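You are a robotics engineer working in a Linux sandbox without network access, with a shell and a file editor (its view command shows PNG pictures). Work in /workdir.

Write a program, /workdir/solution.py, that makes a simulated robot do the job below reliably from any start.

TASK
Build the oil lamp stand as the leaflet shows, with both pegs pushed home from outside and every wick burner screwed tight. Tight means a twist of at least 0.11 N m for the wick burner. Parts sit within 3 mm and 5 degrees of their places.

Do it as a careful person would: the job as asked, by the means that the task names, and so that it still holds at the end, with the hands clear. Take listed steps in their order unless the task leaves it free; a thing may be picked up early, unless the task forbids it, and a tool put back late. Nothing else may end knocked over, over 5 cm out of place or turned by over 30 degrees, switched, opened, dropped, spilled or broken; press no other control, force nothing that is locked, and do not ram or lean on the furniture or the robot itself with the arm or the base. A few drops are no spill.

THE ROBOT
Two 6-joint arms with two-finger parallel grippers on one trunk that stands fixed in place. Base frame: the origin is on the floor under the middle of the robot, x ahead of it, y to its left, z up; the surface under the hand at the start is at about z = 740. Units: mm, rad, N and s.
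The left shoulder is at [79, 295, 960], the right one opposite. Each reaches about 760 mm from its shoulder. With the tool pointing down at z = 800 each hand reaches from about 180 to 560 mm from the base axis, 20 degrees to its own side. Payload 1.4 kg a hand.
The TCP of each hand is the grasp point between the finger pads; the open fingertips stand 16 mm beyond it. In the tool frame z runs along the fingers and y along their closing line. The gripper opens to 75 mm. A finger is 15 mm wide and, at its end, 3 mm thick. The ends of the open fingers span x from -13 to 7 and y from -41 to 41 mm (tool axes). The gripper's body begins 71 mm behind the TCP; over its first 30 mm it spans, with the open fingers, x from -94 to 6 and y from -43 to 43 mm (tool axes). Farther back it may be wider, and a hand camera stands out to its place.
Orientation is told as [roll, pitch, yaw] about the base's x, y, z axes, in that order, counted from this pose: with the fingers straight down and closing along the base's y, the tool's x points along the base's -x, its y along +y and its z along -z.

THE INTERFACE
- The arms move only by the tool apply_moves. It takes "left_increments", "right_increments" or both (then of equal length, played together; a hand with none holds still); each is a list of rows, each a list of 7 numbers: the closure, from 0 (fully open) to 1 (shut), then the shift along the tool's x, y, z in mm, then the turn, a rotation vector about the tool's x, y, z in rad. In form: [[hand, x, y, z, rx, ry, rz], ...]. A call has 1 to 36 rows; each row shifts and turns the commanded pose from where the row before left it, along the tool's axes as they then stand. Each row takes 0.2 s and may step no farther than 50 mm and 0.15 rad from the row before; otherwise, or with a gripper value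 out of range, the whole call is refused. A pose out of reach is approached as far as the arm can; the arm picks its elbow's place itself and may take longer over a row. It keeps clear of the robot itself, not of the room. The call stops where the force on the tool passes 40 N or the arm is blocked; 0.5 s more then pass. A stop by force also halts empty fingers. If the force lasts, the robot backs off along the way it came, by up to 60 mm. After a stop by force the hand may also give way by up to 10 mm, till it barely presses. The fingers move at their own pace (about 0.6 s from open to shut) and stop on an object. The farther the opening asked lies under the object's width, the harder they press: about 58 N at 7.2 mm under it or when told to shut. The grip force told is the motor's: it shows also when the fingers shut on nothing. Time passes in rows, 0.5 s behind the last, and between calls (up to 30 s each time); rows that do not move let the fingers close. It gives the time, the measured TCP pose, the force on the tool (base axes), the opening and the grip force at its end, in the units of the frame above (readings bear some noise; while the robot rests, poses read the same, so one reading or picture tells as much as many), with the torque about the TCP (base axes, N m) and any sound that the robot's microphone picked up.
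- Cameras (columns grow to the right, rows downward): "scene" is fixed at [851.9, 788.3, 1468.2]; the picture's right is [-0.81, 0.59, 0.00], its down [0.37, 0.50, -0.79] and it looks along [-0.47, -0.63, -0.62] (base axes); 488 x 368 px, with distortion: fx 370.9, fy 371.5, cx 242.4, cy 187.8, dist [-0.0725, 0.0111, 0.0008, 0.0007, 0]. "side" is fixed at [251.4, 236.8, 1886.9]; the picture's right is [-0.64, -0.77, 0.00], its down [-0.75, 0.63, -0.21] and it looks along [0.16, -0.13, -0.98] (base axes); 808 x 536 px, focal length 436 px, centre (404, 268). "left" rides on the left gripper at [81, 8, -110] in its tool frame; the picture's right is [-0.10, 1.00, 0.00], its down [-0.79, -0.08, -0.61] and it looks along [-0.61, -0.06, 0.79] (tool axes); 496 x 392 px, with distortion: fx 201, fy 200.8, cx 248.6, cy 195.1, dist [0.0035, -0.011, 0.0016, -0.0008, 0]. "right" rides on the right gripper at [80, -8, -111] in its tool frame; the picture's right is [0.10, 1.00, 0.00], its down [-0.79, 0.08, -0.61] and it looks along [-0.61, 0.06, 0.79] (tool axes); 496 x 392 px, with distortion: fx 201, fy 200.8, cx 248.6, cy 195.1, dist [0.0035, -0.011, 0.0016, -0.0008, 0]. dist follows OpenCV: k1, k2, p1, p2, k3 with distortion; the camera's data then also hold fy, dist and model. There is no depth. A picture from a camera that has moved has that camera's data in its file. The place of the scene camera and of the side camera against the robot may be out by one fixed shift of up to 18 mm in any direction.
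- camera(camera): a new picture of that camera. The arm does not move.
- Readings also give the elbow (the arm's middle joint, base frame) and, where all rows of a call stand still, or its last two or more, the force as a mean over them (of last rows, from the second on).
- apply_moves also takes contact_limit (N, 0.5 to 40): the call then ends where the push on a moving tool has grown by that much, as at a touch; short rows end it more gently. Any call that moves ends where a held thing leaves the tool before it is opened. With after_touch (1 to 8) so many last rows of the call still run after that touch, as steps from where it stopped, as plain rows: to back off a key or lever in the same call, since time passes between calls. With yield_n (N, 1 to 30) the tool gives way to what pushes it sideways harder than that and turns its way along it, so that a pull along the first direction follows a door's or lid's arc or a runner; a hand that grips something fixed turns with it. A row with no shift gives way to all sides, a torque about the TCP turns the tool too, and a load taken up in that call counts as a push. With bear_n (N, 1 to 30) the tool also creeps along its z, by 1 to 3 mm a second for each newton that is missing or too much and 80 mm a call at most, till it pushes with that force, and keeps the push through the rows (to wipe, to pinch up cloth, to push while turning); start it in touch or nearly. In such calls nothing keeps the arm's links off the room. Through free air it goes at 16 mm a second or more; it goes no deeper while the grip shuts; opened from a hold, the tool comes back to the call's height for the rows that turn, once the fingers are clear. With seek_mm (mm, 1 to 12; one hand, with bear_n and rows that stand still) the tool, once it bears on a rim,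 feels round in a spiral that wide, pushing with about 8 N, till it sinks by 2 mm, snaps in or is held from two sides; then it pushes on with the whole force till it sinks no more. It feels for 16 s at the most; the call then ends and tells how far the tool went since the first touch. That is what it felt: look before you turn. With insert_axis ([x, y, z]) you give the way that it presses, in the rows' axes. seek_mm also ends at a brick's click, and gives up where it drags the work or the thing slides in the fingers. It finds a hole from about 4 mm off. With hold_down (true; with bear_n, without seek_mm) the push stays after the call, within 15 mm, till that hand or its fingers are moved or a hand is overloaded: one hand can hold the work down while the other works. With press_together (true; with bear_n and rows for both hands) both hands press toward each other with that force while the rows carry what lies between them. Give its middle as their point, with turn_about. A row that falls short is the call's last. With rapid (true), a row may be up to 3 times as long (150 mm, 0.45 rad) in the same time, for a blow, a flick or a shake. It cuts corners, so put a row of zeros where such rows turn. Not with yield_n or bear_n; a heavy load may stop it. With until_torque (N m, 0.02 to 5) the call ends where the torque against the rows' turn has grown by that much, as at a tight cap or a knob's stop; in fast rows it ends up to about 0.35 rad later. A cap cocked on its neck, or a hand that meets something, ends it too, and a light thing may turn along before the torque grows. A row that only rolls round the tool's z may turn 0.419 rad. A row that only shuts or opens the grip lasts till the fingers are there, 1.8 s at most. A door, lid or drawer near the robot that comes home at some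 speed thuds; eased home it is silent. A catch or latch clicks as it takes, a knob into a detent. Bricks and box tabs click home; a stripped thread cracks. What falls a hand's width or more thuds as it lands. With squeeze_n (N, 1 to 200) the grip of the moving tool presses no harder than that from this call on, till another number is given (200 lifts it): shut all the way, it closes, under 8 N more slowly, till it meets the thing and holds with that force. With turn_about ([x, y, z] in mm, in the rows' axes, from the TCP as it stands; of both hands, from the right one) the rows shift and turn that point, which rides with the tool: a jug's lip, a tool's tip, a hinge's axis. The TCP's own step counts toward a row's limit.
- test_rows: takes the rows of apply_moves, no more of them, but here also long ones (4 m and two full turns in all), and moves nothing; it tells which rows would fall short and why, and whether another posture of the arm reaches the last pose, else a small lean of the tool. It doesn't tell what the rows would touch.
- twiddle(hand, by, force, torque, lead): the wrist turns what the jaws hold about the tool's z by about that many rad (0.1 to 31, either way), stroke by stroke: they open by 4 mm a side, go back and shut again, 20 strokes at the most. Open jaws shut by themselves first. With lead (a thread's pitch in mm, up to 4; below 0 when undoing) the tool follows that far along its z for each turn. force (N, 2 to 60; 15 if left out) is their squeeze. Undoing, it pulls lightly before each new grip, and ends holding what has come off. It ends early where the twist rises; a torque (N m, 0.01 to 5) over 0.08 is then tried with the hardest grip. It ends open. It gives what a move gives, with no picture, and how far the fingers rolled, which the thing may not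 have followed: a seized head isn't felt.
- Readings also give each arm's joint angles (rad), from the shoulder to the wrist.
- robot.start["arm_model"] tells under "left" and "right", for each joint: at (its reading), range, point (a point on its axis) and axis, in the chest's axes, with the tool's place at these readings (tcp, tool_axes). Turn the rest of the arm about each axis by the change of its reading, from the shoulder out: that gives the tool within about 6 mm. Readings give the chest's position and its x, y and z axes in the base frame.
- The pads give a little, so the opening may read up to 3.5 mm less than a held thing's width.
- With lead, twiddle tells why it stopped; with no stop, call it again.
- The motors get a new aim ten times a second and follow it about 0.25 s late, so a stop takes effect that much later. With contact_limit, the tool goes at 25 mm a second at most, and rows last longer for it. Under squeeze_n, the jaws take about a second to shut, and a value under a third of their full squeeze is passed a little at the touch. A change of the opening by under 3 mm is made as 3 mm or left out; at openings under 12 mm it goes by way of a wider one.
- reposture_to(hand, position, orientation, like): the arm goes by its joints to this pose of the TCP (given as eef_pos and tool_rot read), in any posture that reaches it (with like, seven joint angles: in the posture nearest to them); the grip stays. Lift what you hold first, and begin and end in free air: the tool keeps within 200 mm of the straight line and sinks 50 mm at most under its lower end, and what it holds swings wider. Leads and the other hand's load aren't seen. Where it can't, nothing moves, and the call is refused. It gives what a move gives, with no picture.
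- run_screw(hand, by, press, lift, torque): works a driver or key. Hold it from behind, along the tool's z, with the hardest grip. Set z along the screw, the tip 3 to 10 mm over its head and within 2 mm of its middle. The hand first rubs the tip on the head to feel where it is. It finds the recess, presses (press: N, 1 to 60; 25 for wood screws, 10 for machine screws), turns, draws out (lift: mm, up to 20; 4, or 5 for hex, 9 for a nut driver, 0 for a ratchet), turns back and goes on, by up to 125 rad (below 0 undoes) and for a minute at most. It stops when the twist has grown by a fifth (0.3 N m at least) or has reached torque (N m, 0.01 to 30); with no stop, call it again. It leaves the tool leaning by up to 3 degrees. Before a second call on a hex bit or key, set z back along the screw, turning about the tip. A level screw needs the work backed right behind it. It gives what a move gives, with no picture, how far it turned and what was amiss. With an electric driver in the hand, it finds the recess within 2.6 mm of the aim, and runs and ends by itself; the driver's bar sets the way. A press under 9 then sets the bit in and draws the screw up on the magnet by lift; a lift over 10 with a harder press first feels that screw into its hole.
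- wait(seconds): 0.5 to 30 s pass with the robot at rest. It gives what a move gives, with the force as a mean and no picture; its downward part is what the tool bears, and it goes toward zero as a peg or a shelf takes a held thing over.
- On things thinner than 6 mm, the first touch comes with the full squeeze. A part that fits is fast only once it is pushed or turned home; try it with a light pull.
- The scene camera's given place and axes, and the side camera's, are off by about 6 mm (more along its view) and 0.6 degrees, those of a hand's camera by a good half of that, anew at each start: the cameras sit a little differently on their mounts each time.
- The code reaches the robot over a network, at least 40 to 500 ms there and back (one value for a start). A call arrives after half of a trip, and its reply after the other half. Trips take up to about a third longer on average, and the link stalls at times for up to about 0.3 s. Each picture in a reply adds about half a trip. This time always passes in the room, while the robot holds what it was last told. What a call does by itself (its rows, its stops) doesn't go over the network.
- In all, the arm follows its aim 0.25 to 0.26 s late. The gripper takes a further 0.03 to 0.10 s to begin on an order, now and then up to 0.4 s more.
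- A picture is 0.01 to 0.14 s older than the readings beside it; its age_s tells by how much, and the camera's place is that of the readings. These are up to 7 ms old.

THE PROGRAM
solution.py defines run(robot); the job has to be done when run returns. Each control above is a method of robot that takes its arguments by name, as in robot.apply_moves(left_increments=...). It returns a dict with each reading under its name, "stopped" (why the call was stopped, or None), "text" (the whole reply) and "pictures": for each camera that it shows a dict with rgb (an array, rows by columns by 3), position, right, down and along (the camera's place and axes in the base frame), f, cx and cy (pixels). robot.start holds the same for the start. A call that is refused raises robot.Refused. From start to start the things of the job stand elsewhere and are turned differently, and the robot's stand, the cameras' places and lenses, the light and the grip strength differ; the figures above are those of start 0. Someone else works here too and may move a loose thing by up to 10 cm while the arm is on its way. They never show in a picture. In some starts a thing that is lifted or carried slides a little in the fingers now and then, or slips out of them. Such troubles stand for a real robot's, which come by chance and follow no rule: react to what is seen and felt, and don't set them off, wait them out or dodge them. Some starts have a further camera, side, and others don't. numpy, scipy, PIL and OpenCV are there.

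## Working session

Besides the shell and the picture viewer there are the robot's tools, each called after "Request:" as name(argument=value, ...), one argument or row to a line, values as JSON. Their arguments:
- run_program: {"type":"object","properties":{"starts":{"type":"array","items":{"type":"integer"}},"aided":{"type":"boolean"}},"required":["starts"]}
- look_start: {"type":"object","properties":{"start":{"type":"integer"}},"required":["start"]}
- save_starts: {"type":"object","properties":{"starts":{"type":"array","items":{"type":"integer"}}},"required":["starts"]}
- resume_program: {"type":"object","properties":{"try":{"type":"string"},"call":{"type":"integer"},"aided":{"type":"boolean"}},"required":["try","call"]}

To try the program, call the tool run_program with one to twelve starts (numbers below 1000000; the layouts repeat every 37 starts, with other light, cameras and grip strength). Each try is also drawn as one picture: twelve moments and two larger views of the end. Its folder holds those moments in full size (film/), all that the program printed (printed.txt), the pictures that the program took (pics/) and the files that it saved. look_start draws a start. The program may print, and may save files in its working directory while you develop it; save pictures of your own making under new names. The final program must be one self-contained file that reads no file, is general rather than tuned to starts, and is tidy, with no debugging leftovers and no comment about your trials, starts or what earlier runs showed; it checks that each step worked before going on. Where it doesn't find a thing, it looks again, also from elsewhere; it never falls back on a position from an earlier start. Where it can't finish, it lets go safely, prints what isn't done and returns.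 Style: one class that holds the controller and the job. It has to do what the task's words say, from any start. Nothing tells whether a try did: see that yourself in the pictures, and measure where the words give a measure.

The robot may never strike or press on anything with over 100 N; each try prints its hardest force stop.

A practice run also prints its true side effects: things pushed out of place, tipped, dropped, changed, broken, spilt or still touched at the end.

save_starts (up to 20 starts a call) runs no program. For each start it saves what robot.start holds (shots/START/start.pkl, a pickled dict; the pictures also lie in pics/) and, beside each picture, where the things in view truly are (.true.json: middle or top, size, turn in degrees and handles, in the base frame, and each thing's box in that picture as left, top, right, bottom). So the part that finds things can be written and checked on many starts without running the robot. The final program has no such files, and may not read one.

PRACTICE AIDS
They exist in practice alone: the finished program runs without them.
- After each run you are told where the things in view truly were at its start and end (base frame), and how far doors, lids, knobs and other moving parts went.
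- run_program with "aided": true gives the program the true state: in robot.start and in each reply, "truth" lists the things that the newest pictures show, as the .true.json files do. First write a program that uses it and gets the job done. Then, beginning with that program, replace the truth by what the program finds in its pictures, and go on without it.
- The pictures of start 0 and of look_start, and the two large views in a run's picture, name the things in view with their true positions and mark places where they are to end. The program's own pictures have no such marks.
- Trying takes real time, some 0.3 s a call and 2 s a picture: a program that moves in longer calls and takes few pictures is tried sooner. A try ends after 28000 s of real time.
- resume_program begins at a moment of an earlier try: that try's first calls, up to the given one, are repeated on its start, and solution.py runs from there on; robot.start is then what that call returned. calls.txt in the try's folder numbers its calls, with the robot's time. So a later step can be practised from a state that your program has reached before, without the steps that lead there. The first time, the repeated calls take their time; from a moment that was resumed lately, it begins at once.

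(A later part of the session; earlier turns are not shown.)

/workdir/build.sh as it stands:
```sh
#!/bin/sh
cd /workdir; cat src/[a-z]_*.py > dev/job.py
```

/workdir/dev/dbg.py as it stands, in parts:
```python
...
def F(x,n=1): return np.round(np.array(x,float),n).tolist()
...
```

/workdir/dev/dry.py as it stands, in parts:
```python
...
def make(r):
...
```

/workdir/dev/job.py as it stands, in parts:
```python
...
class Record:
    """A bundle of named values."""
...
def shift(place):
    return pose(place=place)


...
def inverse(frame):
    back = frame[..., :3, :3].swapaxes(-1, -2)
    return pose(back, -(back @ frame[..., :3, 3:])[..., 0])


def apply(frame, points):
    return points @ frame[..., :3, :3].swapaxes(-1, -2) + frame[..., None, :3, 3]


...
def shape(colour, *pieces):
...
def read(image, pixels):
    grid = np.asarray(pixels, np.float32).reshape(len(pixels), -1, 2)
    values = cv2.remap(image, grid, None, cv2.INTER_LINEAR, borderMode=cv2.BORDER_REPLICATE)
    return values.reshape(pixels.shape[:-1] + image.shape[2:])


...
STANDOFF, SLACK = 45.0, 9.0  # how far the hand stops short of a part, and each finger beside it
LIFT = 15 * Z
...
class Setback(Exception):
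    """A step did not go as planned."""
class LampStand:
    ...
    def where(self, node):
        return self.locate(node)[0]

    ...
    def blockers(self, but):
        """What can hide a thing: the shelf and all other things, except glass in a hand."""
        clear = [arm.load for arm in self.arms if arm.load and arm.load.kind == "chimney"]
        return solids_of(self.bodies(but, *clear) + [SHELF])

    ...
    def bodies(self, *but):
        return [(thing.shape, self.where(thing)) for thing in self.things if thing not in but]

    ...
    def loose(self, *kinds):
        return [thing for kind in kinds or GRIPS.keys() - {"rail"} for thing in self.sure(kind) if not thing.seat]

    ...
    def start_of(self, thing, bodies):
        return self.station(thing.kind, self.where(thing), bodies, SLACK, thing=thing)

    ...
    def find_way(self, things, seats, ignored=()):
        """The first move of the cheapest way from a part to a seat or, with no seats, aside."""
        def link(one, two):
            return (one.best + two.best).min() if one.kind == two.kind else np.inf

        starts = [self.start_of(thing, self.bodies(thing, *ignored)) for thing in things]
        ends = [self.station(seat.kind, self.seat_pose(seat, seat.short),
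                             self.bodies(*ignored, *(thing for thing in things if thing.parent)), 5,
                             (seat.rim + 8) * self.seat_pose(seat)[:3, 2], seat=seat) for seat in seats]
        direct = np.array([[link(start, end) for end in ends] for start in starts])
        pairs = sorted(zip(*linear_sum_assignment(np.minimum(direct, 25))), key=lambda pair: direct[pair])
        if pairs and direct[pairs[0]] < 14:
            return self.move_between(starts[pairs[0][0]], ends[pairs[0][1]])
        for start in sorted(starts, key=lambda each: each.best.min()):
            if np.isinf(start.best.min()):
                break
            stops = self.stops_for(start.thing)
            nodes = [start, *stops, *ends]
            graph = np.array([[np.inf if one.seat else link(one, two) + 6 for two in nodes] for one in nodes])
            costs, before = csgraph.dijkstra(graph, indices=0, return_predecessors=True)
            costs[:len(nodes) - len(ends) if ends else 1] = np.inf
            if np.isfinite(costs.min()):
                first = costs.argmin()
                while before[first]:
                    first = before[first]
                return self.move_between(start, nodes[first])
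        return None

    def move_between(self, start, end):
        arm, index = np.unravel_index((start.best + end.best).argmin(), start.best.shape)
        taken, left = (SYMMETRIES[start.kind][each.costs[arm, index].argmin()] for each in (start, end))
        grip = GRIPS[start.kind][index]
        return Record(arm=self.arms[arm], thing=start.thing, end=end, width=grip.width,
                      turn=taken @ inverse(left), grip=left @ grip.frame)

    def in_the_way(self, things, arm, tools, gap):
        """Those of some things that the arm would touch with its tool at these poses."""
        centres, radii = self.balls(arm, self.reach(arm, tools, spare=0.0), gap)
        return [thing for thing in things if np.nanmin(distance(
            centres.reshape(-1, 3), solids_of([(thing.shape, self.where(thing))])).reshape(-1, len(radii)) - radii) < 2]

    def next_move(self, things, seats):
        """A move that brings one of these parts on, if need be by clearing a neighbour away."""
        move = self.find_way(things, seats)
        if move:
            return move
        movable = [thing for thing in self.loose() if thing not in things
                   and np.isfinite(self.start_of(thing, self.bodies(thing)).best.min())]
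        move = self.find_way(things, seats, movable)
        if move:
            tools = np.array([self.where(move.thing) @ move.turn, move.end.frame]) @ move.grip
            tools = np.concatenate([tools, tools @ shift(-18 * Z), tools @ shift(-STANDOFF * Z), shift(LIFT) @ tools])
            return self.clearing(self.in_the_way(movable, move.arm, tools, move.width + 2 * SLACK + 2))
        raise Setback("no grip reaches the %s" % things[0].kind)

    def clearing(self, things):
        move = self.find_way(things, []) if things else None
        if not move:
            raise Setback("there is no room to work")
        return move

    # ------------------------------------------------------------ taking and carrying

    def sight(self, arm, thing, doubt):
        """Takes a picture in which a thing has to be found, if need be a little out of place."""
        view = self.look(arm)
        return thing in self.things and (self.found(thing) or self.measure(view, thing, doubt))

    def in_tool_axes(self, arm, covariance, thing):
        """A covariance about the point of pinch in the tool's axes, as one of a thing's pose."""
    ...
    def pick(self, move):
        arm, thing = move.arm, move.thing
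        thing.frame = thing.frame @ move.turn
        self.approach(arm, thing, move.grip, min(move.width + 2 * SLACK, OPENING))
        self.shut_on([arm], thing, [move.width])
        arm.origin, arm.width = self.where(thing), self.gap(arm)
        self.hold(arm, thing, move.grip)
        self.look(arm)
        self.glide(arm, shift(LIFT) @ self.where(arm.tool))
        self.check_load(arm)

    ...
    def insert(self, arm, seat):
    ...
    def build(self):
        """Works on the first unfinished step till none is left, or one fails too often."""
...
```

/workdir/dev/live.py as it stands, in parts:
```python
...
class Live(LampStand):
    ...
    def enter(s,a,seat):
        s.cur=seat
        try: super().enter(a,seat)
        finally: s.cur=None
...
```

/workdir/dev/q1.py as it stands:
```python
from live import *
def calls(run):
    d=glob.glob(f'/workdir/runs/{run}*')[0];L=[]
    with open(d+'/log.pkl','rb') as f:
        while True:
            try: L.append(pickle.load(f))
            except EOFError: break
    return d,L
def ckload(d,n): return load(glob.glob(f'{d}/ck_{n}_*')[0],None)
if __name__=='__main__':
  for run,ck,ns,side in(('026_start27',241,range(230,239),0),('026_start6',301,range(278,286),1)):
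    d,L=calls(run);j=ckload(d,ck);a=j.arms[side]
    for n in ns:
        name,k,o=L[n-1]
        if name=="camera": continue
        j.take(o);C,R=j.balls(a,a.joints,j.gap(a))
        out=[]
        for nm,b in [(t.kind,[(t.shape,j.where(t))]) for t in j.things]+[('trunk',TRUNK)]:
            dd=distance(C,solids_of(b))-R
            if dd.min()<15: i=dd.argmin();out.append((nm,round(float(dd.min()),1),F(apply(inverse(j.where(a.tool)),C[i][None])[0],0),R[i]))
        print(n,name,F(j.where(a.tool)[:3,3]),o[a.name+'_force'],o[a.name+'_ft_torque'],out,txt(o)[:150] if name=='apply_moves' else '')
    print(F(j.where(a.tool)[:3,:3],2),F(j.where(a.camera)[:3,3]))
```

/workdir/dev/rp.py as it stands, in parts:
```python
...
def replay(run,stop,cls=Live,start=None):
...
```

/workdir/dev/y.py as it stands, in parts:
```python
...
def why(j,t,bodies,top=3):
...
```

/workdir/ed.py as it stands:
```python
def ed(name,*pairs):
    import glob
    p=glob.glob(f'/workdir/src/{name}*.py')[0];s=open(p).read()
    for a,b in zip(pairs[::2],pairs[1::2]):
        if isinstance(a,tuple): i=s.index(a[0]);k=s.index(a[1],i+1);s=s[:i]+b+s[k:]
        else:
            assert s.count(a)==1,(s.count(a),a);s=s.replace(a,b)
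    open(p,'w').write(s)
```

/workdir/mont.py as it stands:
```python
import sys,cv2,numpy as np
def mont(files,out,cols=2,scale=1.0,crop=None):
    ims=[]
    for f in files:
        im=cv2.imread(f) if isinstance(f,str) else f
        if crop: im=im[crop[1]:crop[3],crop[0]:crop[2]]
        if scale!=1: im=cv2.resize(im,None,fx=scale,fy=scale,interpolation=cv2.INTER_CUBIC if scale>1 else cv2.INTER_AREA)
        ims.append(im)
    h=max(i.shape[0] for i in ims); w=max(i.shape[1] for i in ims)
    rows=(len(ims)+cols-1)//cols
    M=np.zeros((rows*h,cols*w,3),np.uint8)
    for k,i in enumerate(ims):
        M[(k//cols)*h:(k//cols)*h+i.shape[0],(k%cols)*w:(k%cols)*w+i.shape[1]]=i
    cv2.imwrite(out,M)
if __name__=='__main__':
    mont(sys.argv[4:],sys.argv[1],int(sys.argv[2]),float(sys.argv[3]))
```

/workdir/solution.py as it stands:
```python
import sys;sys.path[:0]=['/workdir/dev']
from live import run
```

View /workdir/v/m.png

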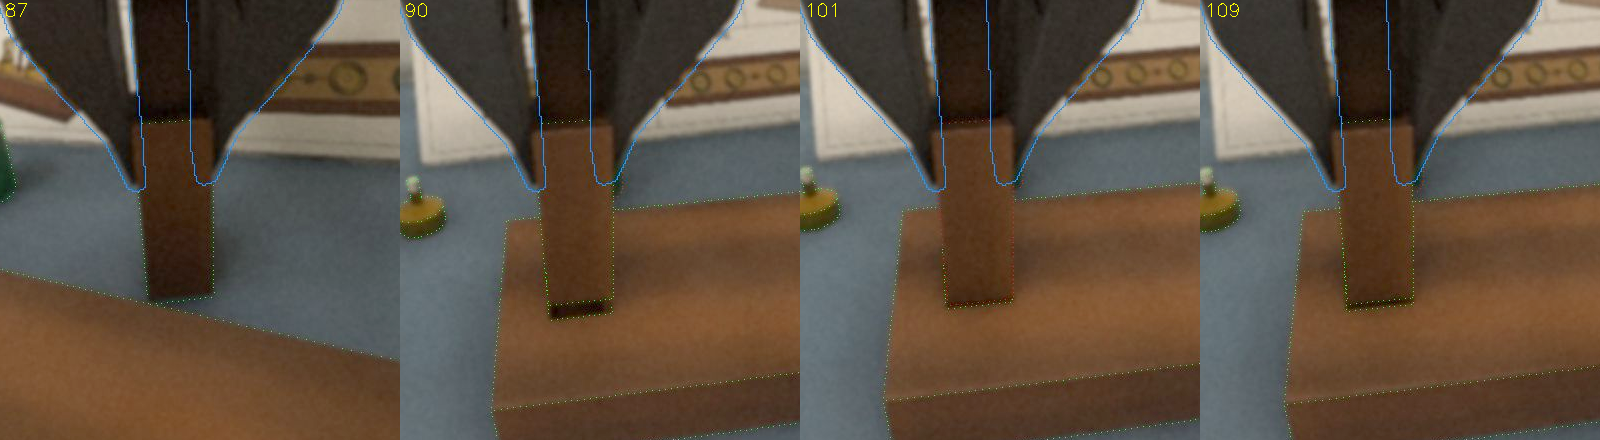

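```bash
cd /workdir && cat > dev/t_s2.py <<'E'
from rp import *
class L(Live):
    def check_load(s,a):
        m=s.match
        def match(v,t,doubt=0):
            r=m(v,t,doubt)
            if sys._getframe(1).f_code.co_name in('check_load','<genexpr>') and r:
                print(s.robot.i,'wide' if np.any(doubt) else 'tight',round(r.support,2),round(r.weakest,2),F(r.step*[1,1,1,57,57,57]),r.good)
                if np.any(doubt):
                    fr=s.where(a.image);C=r.slopes@s.covariance@r.slopes.T+MODEL_ERROR
                    print('    ',[(dz,round(fit(v,t.shape,shift(dz*Z)@fr,C,s.blockers(t),np.random.default_rng(0)).support,2)) for dz in(0,-1,-2,-3,-4,-5,-6)],F(np.sqrt(np.diag(C))*[1,1,1,57,57,57],2))
            return r
        s.match=match
        try: super().check_load(a)
        finally: del s.match
replay('031_start15',112,L,73)
E
./py dev/t_s2.py
```

```text
87 tight 0.88 0.52 [0.2, 0.0, -0.1, -0.1, 0.0, 0.0] True
87 wide 0.9 0.57 [0.3, -0.0, -0.0, -0.1, -0.0, 0.0] True
     [(0, np.float64(0.88)), (-1, np.float64(0.86)), (-2, np.float64(0.86)), (-3, np.float64(0.84)), (-4, np.float64(0.85)), (-5, np.float64(0.84)), (-6, np.float64(0.84))] [0.96, 0.48, 0.73, 0.38, 0.5, 0.66]
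90 tight 0.73 0.69 [-0.0, 0.0, -0.0, 0.0, 0.1, -0.0] True
90 wide 0.74 0.7 [-0.1, 0.1, 0.1, 0.0, 0.1, -0.0] True
     [(0, np.float64(0.73)), (-1, np.float64(0.72)), (-2, np.float64(0.58)), (-3, np.float64(0.56)), (-4, np.float64(0.57)), (-5, np.float64(0.59)), (-6, np.float64(0.73))] [0.96, 0.32, 0.67, 0.27, 0.55, 0.66]
96 tight 0.69 0.62 [-0.1, 0.0, -0.1, 0.1, 0.1, -0.0] True
96 wide 0.7 0.64 [-0.1, 0.1, -0.1, 0.1, 0.1, -0.0] True
     [(0, np.float64(0.69)), (-1, np.float64(0.64)), (-2, np.float64(0.62)), (-3, np.float64(0.62)), (-4, np.float64(0.6)), (-5, np.float64(0.58)), (-6, np.float64(0.63))] [0.77, 0.32, 0.67, 0.26, 0.56, 0.66]
101 tight 0.47 0.49 [0.2, 0.0, -0.0, 0.0, 0.0, 0.0] False
101 wide 0.57 0.5 [0.3, -0.0, -2.3, 0.0, -0.1, -0.0] False
     [(0, np.float64(0.47)), (-1, np.float64(0.53)), (-2, np.float64(0.57)), (-3, np.float64(0.57)), (-4, np.float64(0.49)), (-5, np.float64(0.48)), (-6, np.float64(0.51))] [0.71, 0.32, 0.66, 0.25, 0.56, 0.65]
107 tight 0.4 0.28 [0.1, 0.0, -0.1, 0.0, 0.1, 0.0] False
107 wide 0.54 0.53 [0.2, 0.0, -2.3, 0.0, 0.0, 0.0] False
     [(0, np.float64(0.4)), (-1, np.float64(0.51)), (-2, np.float64(0.54)), (-3, np.float64(0.54)), (-4, np.float64(0.5)), (-5, np.float64(0.47)), (-6, np.float64(0.53))] [0.8, 0.34, 0.72, 0.28, 0.61, 0.66]
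109 tight 0.66 0.61 [0.5, 0.1, 0.1, 0.0, -0.1, -0.0] True
109 wide 0.66 0.57 [-0.1, 0.1, -2.4, 0.1, 0.1, -0.0] True
     [(0, np.float64(0.66)), (-1, np.float64(0.64)), (-2, np.float64(0.65)), (-3, np.float64(0.66)), (-4, np.float64(0.63)), (-5, np.float64(0.53)), (-6, np.float64(0.58))] [0.87, 0.36, 0.78, 0.3, 0.65, 0.67]
111 tight 0.5 0.52 [0.0, 0.0, -0.0, 0.0, 0.0, -0.0] True
111 wide 0.45 0.48 [0.0, 0.1, -0.0, 0.0, 0.0, 0.0] False
     [(0, np.float64(0.5)), (-1, np.float64(0.48)), (-2, np.float64(0.53)), (-3, np.float64(0.52)), (-4, np.float64(0.49)), (-5, np.float64(0.45)), (-6, np.float64(0.46))] [0.76, 0.34, 0.7, 0.27, 0.63, 0.66]
```

```bash
cd /workdir && sleep 200; cat /tmp/dry1.txt
```

```text
28 120s p49 m54 poL poR peL | [('Setback: there is no room to work', 12), ('Not done: peg, peg, green, yellow, yellow, green, burner, burner, burn', 1)] 
35 24s p9 m16 poL | [('Setback: no grip reaches the post', 12), ('Not done: post, rail, peg, peg, green, yellow, yellow, green, burner, ', 1)] 
0 35s p208 m300 poL poR peL peR yeL yeR grR grL buR s10 buL s10 buL s10 buL s11 chL chR chL | [('Setback: no grip reaches the chimney', 12), ('Not done: chimney, finial', 1)] 
4 37s p240 m325 poR poL peL peR grR yeR grL yeL buR s10 buR s10 buL s10 buL s11 chL chR chL chR fiR* fiR* fiL | [('Setback: no clear way for the right arm', 1)] 
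```

```bash
cd /workdir && cat dev/y.py | cut -c1-200; cat > dev/t_l.py <<'E'
from dry import *
for r in (28,35,0):
    j=make(r);print(r,os.path.exists(f'/workdir/v/lay{r}.pkl'),[(t.kind,F(j.where(t)[:2,3],0),round(np.degrees(np.arctan2(*j.where(t)[1::-1,2 if t.kind=='peg' else 0])))) for t in j.things])
E
./py dev/t_l.py; python mont.py v/m.png 3 1.3 shots/28/pics/000_scene.png shots/35/pics/000_scene.png shots/0/pics/000_scene.png
```

```text
from dry import *
def why(j,t,bodies,top=3):
    G=GRIPS[t.kind];tools=j.where(t)@SYMMETRIES[t.kind]@np.array([g.frame for g in G])[:,None];R=[]
    for a in j.arms:
        Q=j.reach(a,np.stack([tools,tools@shift(-18*Z),tools@shift(-STANDOFF*Z),shift(LIFT)@tools]));ok=np.isfinite(Q[...,0])
        print(' ',a.name,'reach by stage',ok.sum((1,2)),'all',ok.all(0).sum())
        for i,k in np.argwhere(ok.all(0)&(tools[...,2,2]<.1)):
            w=G[i].width;best=(99,)
            for st,gap in((0,min(w+18,75)),(0,w),(1,min(w+18,75)),(2,min(w+18,75)),(3,w)):
                c,r=j.balls(a,Q[st,i,k],gap)
                for n,d in(('trunk',distance(c,solids_of(TRUNK))),('things',distance(c,solids_of(bodies))),('table',c[:,2]-TABLE+2),('clutter',sample(j.clutter,c))):
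                    m=(d-r).argmin();best=min(best,(round(float((d-r)[m]),1),n,st,int(r[m]),F(c[m],0)))
            R.append((best,a.name[0],w,F(tools[i,k,:3,2],2),F(tools[i,k,:3,0],1),F(Q[0,i,k],2)))
    for x in sorted(R,reverse=True)[:top]: print('   ',str(x).replace('.0,',',').replace('.0]',']'))
if __name__=='__main__':
  for r,k,p in eval(sys.argv[1]):
    j=make(r);j.advance(j.steps[0]);t=min(kinds(j,k),key=lambda t:np.linalg.norm(j.where(t)[:2,3]-p));print(r,k,p);why(j,t,j.bodies(*j.loose(),*j.sure('rail')),2)
def near(j,a,q,gap,lim=15):
    C,R=j.balls(a,q,gap);T=j.frames(a,q)[1];o=[]
    for k,dd in [(t.kind,distance(C,solids_of([(t.shape,j.where(t))]))) for t in j.things]+[('trunk',distance(C,solids_of(TRUNK))),('clutter',sample(j.clutter,C))]:
        i=(dd-R).argmin()
        if dd[i]-R[i]<lim: o.append((k,F(dd[i]-R[i]),F(apply(inverse(T),C[i][None])[0],0)))
    return F(T[:3,3],0),F(T[:3,2],2),F(T[:3,0],2),F(q,2),o
28 True [('base', [412.0, 59.0], 90), ('peg', [214.0, 220.0], 77), ('peg', [178.0, -12.0], -90), ('burner', [372.0, 347.0], 132), ('burner', [209.0, 46.0], 114), ('burner', [189.0, -160.0], 84), ('yellow', [194.0, -244.0], 89), ('green', [414.0, 411.0], -142), ('post', [357.0, -261.0], 141), ('finial', [386.0, -192.0], -54), ('chimney', [563.0, 120.0], 152), ('burner', [616.0, -145.0], 113), ('yellow', [569.0, 435.0], -178), ('post', [432.0, 512.0], -83), ('chimney', [347.0, 430.0], 156), ('chimney', [280.0, 541.0], 83), ('green', [277.0, -251.0], 105), ('chimney', [293.0, -181.0], 88), ('rail', [302.0, 73.0], 95)]
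35 False [('base', [404.0, -7.0], -91), ('rail', [304.0, -53.0], -91), ('post', [518.0, 359.0], -83), ('peg', [217.0, 106.0], 80), ('post', [625.0, -192.0], -90), ('peg', [187.0, 29.0], -96), ('green', [527.0, 65.0], 35), ('chimney', [386.0, 317.0], -127), ('yellow', [536.0, 219.0], 2), ('chimney', [194.0, 253.0], -175), ('yellow', [511.0, -114.0], 106), ('chimney', [363.0, -312.0], 8), ('green', [535.0, -460.0], 4), ('chimney', [660.0, -374.0], 12), ('finial', [374.0, -450.0], 163), ('burner', [276.0, 215.0], 70), ('burner', [300.0, 420.0], 0), ('burner', [420.0, 420.0], 0), ('burner', [440.0, -380.0], 0)]
0 False [('base', [497.0, 5.0], -89), ('rail', [395.0, 32.0], -90), ('post', [521.0, 284.0], -147), ('peg', [312.0, 57.0], 89), ('post', [609.0, 9.0], 98), ('peg', [264.0, -48.0], -74), ('green', [704.0, 262.0], 98), ('chimney', [666.0, 83.0], -68), ('yellow', [423.0, 509.0], -106), ('chimney', [504.0, 346.0], -164), ('yellow', [388.0, -267.0], -166), ('chimney', [336.0, -376.0], -166), ('green', [544.0, -462.0], 144), ('chimney', [762.0, -261.0], 171), ('finial', [628.0, -145.0], 138), ('burner', [437.0, 369.0], 83), ('burner', [300.0, 420.0], 0), ('burner', [440.0, -420.0], 0), ('burner', [340.0, 340.0], 0)]
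```

View /workdir/v/m.png

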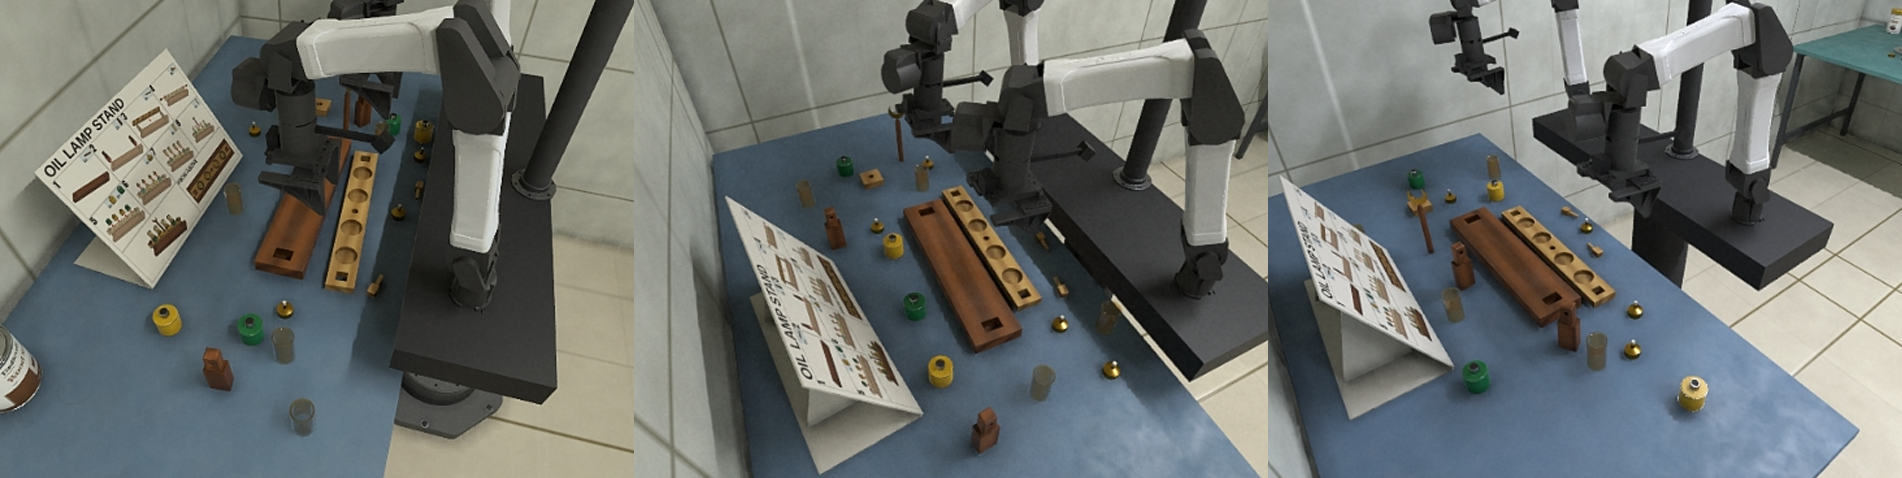

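```bash
cd /workdir && ./py dev/y.py "[(28,'peg',(178,-12)),(35,'post',(625,-192)),(0,'chimney',(762,-261))]" | cut -c1-220; cat /tmp/dry1.txt | tail -n +5 | cut -c1-330
```

```text
28 peg (178, -12)
  left reach by stage [188 180 172 188] all 172
  right reach by stage [250 231 247 245] all 210
    ((4.7, 'table', 0, 0, [184, -76, 743]), 'r', 52, [-0.17, 0, -0.98], [-1, -0, 0.2], [0.94, 0.59, 2.08, 0.57, 1.43, 0.94])
    ((4.7, 'table', 0, 0, [184, -76, 743]), 'l', 52, [-0.17, 0, -0.98], [-1, -0, 0.2], [1.06, 0.76, 1.76, 0.71, 1.42, 1.05])
35 post (625, -192)
  left reach by stage [0 0 0 0] all 0
  right reach by stage [21 21 21 22] all 20
    ((-6, 'clutter', 0, 0, [635, -214, 832]), 'r', 20, [0.87, 0, -0.5], [-0.5, 0, -0.9], [0.24, 0.73, 1.8, -0.43, 1.78, 0.12])
    ((-6, 'clutter', 0, 0, [635, -214, 831]), 'r', 20, [0.83, 0, -0.56], [-0.6, 0, -0.8], [0.24, 0.73, 1.73, -0.29, 1.77, 0.14])
0 chimney (762, -261)
  left reach by stage [0 0 0 0] all 0
  right reach by stage [117 145 163 120] all 105
    ((-1.3, 'clutter', 0, 0, [751, -231, 802]), 'r', 38, [0.76, 0.55, -0.34], [-0.3, -0.2, -0.9], [-0.08, 1.37, 0.78, -0.14, 0.91, -0.29])
    ((-1.3, 'clutter', 0, 0, [751, -231, 793]), 'r', 38, [0.76, 0.55, -0.34], [-0.3, -0.2, -0.9], [-0.08, 1.39, 0.77, -0.15, 0.91, -0.29])
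```

```bash
cd /workdir && cat > dev/t_28.py <<'E'
from y import *
j=make(28)
class Stop(Exception): pass
o=j.clearing
def cl(things):
    print('clearing',[(t.kind,F(j.where(t)[:2,3],0),F(j.start_of(t,j.bodies(t)).best.min())) for t in things])
    try: return o(things)
    except Setback: raise Stop
j.clearing=cl
fw=j.find_way
def f(things,seats,ignored=()):
    m=fw(things,seats,ignored);print('find_way',[t.kind for t in things],len(seats),len(ignored),m and (m.arm.name,m.width,F(m.end.frame[:3,3],0),bool(m.end.seat)));return m
j.find_way=f
try: j.build()
except Stop: pass
pickle.dump({k:v for k,v in vars(j).items() if k not in('clearing','find_way','robot')},open('/tmp/j28.pkl','wb'))
print(j.out)
for t in j.loose('peg','burner'):
    print(t.kind,F(j.where(t)[:3,3],0),F(j.start_of(t,j.bodies(t)).best.min(1)));
    if j.where(t)[0,3]<230: why(j,t,j.bodies(t),1)
E
./py dev/t_28.py | cut -c1-220
```

```text
find_way ['post', 'post'] 2 0 ('left', 24, [411.0, 237.0, 748.0], True)
find_way ['post'] 1 0 ('right', 24, [412.0, -119.0, 748.0], True)
find_way ['peg', 'peg'] 2 0 ('left', 16, [411.0, 229.0, 844.0], True)
find_way ['peg'] 1 0 None
find_way ['peg'] 1 13 ('right', 52, [276.0, -510.0, 748.0], False)
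clearing []
['poL', 'poR', 'peL']
peg [178.0, -12.0, 748.0] [7.1, 7.0]
  left reach by stage [188 180 172 188] all 172
  right reach by stage [250 231 247 245] all 210
    ((4.7, 'table', 0, 0, [184, -76, 743]), 'r', 52, [-0.17, 0, -0.98], [-1, -0, 0.2], [0.94, 0.59, 2.08, 0.57, 1.43, 0.94])
burner [372.0, 347.0, 740.0] [0.9, inf]
burner [209.0, 46.0, 740.0] [1.4, 1.5]
  left reach by stage [500 475 452 496] all 424
  right reach by stage [466 459 442 468] all 430
    ((6.7, 'table', 0, 0, [226, 36, 745]), 'r', 30, [-0.13, -0.11, -0.98], [-0.8, -0.6, 0.2], [1.09, 0.95, 1.38, 0.98, 1.5, 0.39])
burner [189.0, -160.0, 740.0] [3.7, 2.7]
  left reach by stage [407 406 404 406] all 388
  right reach by stage [481 486 475 480] all 416
    ((4.4, 'trunk', 0, 0, [174, -121, 789]), 'r', 30, [-0.39, -0.31, -0.87], [-0.7, -0.5, 0.5], [0.77, 0.77, 1.99, 0.91, 1.53, 0.08])
burner [616.0, -145.0, 740.0] [inf, 1.6]
```

```bash
cd /workdir && cat > /tmp/e4.py <<'E'
import sys;sys.path.insert(0,'/workdir')
from ed import ed
ed('e','"""The first move of the cheapest way from a part to a seat or, with no seats, aside."""',
'"""The moves of the cheapest way from a part to a seat or, with no seats, aside."""',
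'return self.move_between(starts[pairs[0][0]], ends[pairs[0][1]])','return [self.move_between(starts[pairs[0][0]], ends[pairs[0][1]])]',
('                first = costs.argmin()','    def move_between('),'''                way = [costs.argmin()]
                while way[0]:
                    way.insert(0, before[way[0]])
                return [self.move_between(nodes[one], nodes[two]) for one, two in zip(way, way[1:])]
        return []

''',
'''        return Record(arm=self.arms[arm], thing=start.thing, end=end, width=grip.width,
                      turn=taken @ inverse(left), grip=left @ grip.frame)''',
'''        return Record(arm=self.arms[arm], thing=start.thing, end=end, width=grip.width,
                      turn=taken @ inverse(left), grip=left @ grip.frame,
                      tools=np.array([start.frame @ taken, end.frame @ left]) @ grip.frame)''',
('        move = self.find_way(things, seats)\n','    # ------------------------------------------------------------ taking'),
'''        if moves := self.find_way(things, seats):
            return moves[0]
        movable = [thing for thing in self.loose() if thing not in things
                   and np.isfinite(self.start_of(thing, self.bodies(thing)).best.min())]
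        blocking = []
        for move in self.find_way(things, seats, movable):
            tools = [move.tools @ shift(-back * Z) for back in (0, 18, STANDOFF)] + [shift(LIFT) @ move.tools]
            blocking += self.in_the_way(movable, move.arm, np.concatenate(tools), move.width + 2 * SLACK + 2)
        if not blocking:
            raise Setback("no grip reaches the %s" % things[0].kind)
        return self.clearing(blocking[:1])

    def clearing(self, things):
        if moves := self.find_way(things, []):
            return moves[0]
        raise Setback("there is no room to work")

''')
s=open('/workdir/dev/live.py').read()
s=s.replace("        s.cur=seat\n","        s.cur=seat;a.in_doubt|=os.path.exists('/workdir/dev/always')\n")
open('/workdir/dev/live.py','w').write(s)
E
./py /tmp/e4.py && ./build.sh && ./py dev/dry.py "[28]" | cut -c1-400;  cat /tmp/dry1.txt | tail -n +5 | cut -c1-330
```

```text
28 51s p240 m325 poL poR peL fiR* peR* peR grL yeL grR yeR buL s10 buR s10 buL s10 buR s10 chL chL chL chL fiR | ok 
27 46s p214 m296 poL poR peR peL* peL yeR grR grL yeL buR s10 buL s10 buR s10 buL s10 chL chL chR | [('Setback: no grip reaches the chimney', 12), ('Not done: chimney, finial', 1)] 
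8 41s p54 m59 poR poL chL* peL | [('Setback: no grip reaches the peg', 12), ('Not done: peg, peg, green, yellow, yellow, green, burner, burner, burn', 1)] 
22 33s p233 m315 poL poL peL peR* peR yeL grL grR yeR buL s10 buR s10 buL s10 buR s10 chR chR chL chL fiR | ok 
```

```bash
cd /workdir && cat > dev/t_l.py <<'E'
from dry import *
for r in range(37):
    j=make(r);print(r,'S' if os.path.exists(f'/workdir/v/lay{r}.pkl') else '',[(t.kind,F(apply(j.where(t),t.shape.skin).mean(0)[:2],0),int(apply(j.where(t),t.shape.skin)[:,0].min())) for t in j.things if apply(j.where(t),t.shape.skin)[:,0].min()<180])
E
./py dev/t_l.py | grep -v "\[\]"; grep -v "  look\|  relax\| CK \|  tap\|  sink\|  feel\|  rail\|stroke" runs/030_start27/ev.txt | grep -i "stop\|setback" | cut -c1-260 | head -12; grep -n "robot's body" -r runs/0*/ev.txt | head -3
```

```text
1 S [('peg', [180.0, 169.0], 171), ('chimney', [198.0, 408.0], 178)]
5  [('yellow', [200.0, 252.0], 179)]
8  [('peg', [171.0, 208.0], 163), ('peg', [191.0, -25.0], 167), ('burner', [177.0, 363.0], 162)]
11 S [('burner', [172.0, -56.0], 156), ('peg', [190.0, 230.0], 179)]
12  [('peg', [187.0, 82.0], 174)]
17  [('peg', [186.0, 41.0], 177), ('burner', [193.0, 298.0], 178)]
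24  [('peg', [182.0, 125.0], 168), ('chimney', [196.0, -180.0], 177)]
27 S [('burner', [180.0, 156.0], 164)]
28 S [('peg', [177.0, -47.0], 169), ('burner', [189.0, -159.0], 173), ('yellow', [194.0, -245.0], 172)]
35  [('peg', [184.0, -7.0], 173), ('chimney', [194.0, 253.0], 175)]
 220  417.1 MOVE peg[220.0, -75.0, 748.0] left -> stop [298.0, 417.0, 748.0] w 52 tilt 10 10
 301  587.2 SETBACK Setback a peg is not home yet advance>push_pegs
 333  659.3 SETBACK Setback a peg is not home yet advance>push_pegs
 375  754.0 SETBACK Setback a peg is not home yet advance>push_pegs
 407  828.4 SETBACK Setback a peg is not home yet advance>push_pegs
 441  906.8 SETBACK Setback a peg is not home yet advance>push_pegs
 475  987.0 SETBACK Setback a peg is not home yet advance>push_pegs
 513 1071.0 SETBACK Setback a peg is not home yet advance>push_pegs
 550 1153.2 SETBACK Setback a peg is not home yet advance>push_pegs
 590 1246.3 SETBACK Setback a peg is not home yet advance>push_pegs
1092 2420.3 SETBACK Setback the burner is not where it was advance>carry_out>pick>approach>check
1126 2522.4 SETBACK Setback the burner is not found advance
runs/029_start2/ev.txt:3: 210  359.0 191 230 770 0 0 left hand would fall short: row 2 (row 2: the arm would meet the robot's body; short by 4.0 mm and 0.0 rad; no clear posture reaches the last pose from here; it does with
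runs/029_start2/ev.txt:4: 217  359.0 285 230 756 0 0.17 left hand would fall short: row 2 (row 2: the arm would meet the robot's body; short by 4.0 mm and 0.0 rad; another posture of the arm reaches the last pose)
runs/029_start2/ev.txt:5: 224  359.0 182 380 770 0 0 left hand would fall short: row 2 (row 2: the arm would meet the robot's body; short by 4.0 mm and 0.0 rad; no clear posture reaches the last pose from here; it does with
```

```bash
cd /workdir && cat runs/029_start2/solution.py; ls -t dev/*.py | head -30 | tr '\n' ' '; cat runs/029_start2/ev.txt | cut -c1-200 | head; for f in $(grep -l test_rows dev/*.py); do echo == $f; done; ./py - <<'E'
from q1 import *
d,L=calls('030_start27')
for i,(n,k,o) in enumerate(L):
    if "robot's body" in o.get('text',''): print(i+1,txt(o)[:260],o['left_eef_pos'],o['left_tool_rot'],o['left_finger_gap'])
E
```

```text
import sys;sys.path[:0]=['/workdir/dev']
from live import *
import live
class H(Live):
    def build(s):
        l,r=s.arms;out=[]
        def shot_(name):
            p=s.picture(l);v=s.view(l,p);out.append((name,p,inverse(s.where(r.tool))@s.where(l.camera),s.gap(r)))
        def go(a,T,gap=None):
            q=s.reach(a,T,spare=0.0)
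            if np.isnan(q).any(): print('unreach',a.name,F(T[:3,3]));return False
            if gap is not None: a.closure=1-gap/75
            s.follow([(a,np.array([a.joints,q]))],35);s.glide(a,T);return True
        go(l,aimed([400,200,1100],-1.2,1.2))
        go(l,aimed([400,40,1050],-np.pi/2,1.35))
        for h in(0,90,-90):
            if go(r,aimed([400,-110,935],np.radians(h),0),36): shot_(f'h{h}')
            if h in(90,-90,0):
                s.fingers([r],0);shot_(f'h{h}s')
        go(r,aimed([400,-160,980],0,0),36)
        for t in(.8,1.5):
            if go(r,aimed([400,-70,960],np.pi/2,t),36): shot_(f't{t}')
        go(r,aimed([330,-400,980],0,0),36);go(l,aimed([400,200,1100],-1.2,1.2));go(l,aimed([330,330,980],0,0),36)
        B=[]
        def ok(T):
            T0=forward(1,l.aim);mid=shift([0,0,0])@T;mid=shift([330-T[0,3],0,0])@T
            o=s.robot.test_rows(left_increments=[[l.closure,*x] for x in rows_between(np.array([T0,mid,T])).tolist()]);return o['text']
        for y,z,h,t in [(y,z,0,t) for y in(230,380,410,440,470,500) for z,t in((770,0),(756,.17))]+[(230,z,0,0) for z in(700,720,740,760,780)]+[(230,756,h,0) for h in(-1.5,-1,-.5,.5,1,1.5)]+[(230,756,h,t) for h,t in((1.5,.5),(-1.5,.5),(0,-.3))]:
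            lo,hi=130,330;why=''
            for _ in range(7):
                x=(lo+hi)/2;tx=ok(aimed([x,y,z],h,t))
                if 'every row' in tx: hi=x
                else: lo=x;why=tx
            B.append((hi,y,z,h,t,why));s.ev(round(hi),y,z,h,t,why[:170].replace('\n',' '))
        pickle.dump(B,open('body.pkl','wb'))
        pickle.dump(out,open('hand.pkl','wb'))
    def finish(s): pass
def run(robot): live.run(robot,H)
dev/t_l.py dev/job.py dev/live.py dev/t_28.py dev/t_s2.py dev/t_sl.py dev/t_rev.py dev/dry.py dev/ab.py dev/job030.py dev/g3.py dev/g2.py dev/g1.py dev/rp.py dev/y.py dev/q6.py dev/q5.py dev/q4.py dev/q3.py dev/q2.py dev/q1.py dev/feas.py dev/x.py dev/s2.py dev/dbg.py dev/s14.py dev/s13.py dev/s12.py dev/s11.py dev/s10.py  169  283.0 resumed /workdir/runs/026_start2/ck_169_283.00.pkl
 194  338.0   relax r follow [-9.0, -21.0, 4.0, 17.0, -18.0, -16.0]
 210  359.0 191 230 770 0 0 left hand would fall short: row 2 (row 2: the arm would meet the robot's body; short by 4.0 mm and 0.0 rad; no clear posture reaches the last pose from here; it does with
 217  359.0 285 230 756 0 0.17 left hand would fall short: row 2 (row 2: the arm would meet the robot's body; short by 4.0 mm and 0.0 rad; another posture of the arm reaches the last pose)
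 224  359.0 182 380 770 0 0 left hand would fall short: row 2 (row 2: the arm would meet the robot's body; short by 4.0 mm and 0.0 rad; no clear posture reaches the last pose from here; it does with
 231  359.0 283 380 756 0 0.17 left hand would fall short: row 2 (row 2: the arm would meet the robot's body; short by 5.0 mm and 0.0 rad; no clear posture reaches the last pose from here; it does wit
 238  359.0 168 410 770 0 0 left hand would fall short: row 2 (row 2: the arm would meet the robot's body; short by 4.0 mm and 0.0 rad; no clear posture reaches the last pose from here; it does with
 245  359.0 283 410 756 0 0.17 left hand would fall short: row 2 (row 2: the arm would meet the robot's body; short by 5.0 mm and 0.0 rad; no clear posture reaches the last pose from here; it does wit
 252  359.0 168 440 770 0 0 left hand would fall short: row 2 (row 2: the arm would meet the robot's body; short by 5.0 mm and 0.0 rad; no clear posture reaches the last pose from here; it does with
 259  359.0 182 440 756 0 0.17 left hand would fall short: row 2 (row 2: the arm would meet the robot's body; short by 3.0 mm and 0.0 rad; no clear posture reaches the last pose from here; it does wit
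1151 right hand out of reach, approached as far as the arm can: row 3 (row 3: the arm would meet the robot's body; short by 3.0 mm and 0.0 rad) | right joints allow a turn about the tool's z of: [0.0, -1.047] [288.0, 432.7, 1000.2] [0.01, -0.166, 0.213] 75.1
1154 right hand out of reach, approached as far as the arm can: row 3 (row 3: the arm would meet the robot's body; short by 6.0 mm and 0.0 rad) | right joints allow a turn about the tool's z of: [0.0, -1.047] [287.9, 432.7, 1000.2] [0.01, -0.166, 0.213] 75.1
1156 right hand out of reach, approached as far as the arm can: row 1 (row 1: the arm would meet the robot's body; short by 9.0 mm and 0.017 rad) | right joints allow a turn about the tool's z of: [0.0, -1.047] [287.8, 432.6, 1000.2] [0.01, -0.166, 0.213] 75.1
1158 right hand out of reach, approached as far as the arm can: row 1 (row 1: the arm would meet the robot's body; short by 10.0 mm and 0.017 rad) | right joints allow a turn about the tool's z of: [0.0, -1.047] [287.7, 432.6, 1000.2] [0.01, -0.166, 0.213] 75.1
1180 right hand out of reach, approached as far as the arm can: row 4 (row 4: the arm would meet the robot's body; short by 7.0 mm and 0.0 rad) | right joints allow a turn about the tool's z of: [0.0, -0.873] [291.0, 434.3, 1000.1] [0.012, -0.16, 0.22] 74.5
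1183 right hand out of reach, approached as far as the arm can: row 2 (row 2: the arm would meet the robot's body; short by 4.0 mm and 0.0 rad) | right joints allow a turn about the tool's z of: [0.0, -0.873] [291.1, 434.4, 1000.2] [0.012, -0.162, 0.22] 74.5
1185 right hand out of reach, approached as far as the arm can: row 2 (row 2: the arm would meet the robot's body; short by 5.0 mm and 0.0 rad) | right joints allow a turn about the tool's z of: [0.0, -0.873] [291.1, 434.5, 1000.3] [0.014, -0.162, 0.22] 74.5
1187 right hand out of reach, approached as far as the arm can: row 2 (row 2: the arm would meet the robot's body; short by 3.0 mm and 0.0 rad) | right joints allow a turn about the tool's z of: [0.0, -0.873] [291.2, 434.6, 1000.4] [0.014, -0.162, 0.22] 74.5
1271 right hand out of reach, approached as far as the arm can: row 4 (row 4: the arm would meet the robot's body; short by 4.0 mm and 0.0 rad) | right joints allow a turn about the tool's z of: [0.0, -0.698] [287.6, 431.7, 998.6] [0.004, -0.159, 0.206] 74.8
1274 right hand out of reach, approached as far as the arm can: row 2 (row 2: the arm would meet the robot's body; short by 3.0 mm and 0.0 rad) | right joints allow a turn about the tool's z of: [0.0, -0.873] [287.6, 431.7, 998.7] [0.004, -0.159, 0.206] 74.8
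1276 right hand out of reach, approached as far as the arm can: row 2 (row 2: the arm would meet the robot's body; short by 5.0 mm and 0.0 rad) | right joints allow a turn about the tool's z of: [0.0, -0.873] [287.6, 431.7, 998.7] [0.005, -0.159, 0.206] 74.8
1278 right hand out of reach, approached as far as the arm can: row 3 (row 3: the arm would meet the robot's body; short by 6.0 mm and 0.0 rad) | right joints allow a turn about the tool's z of: [0.0, -0.873] [287.6, 431.7, 998.7] [0.005, -0.159, 0.206] 74.8
```

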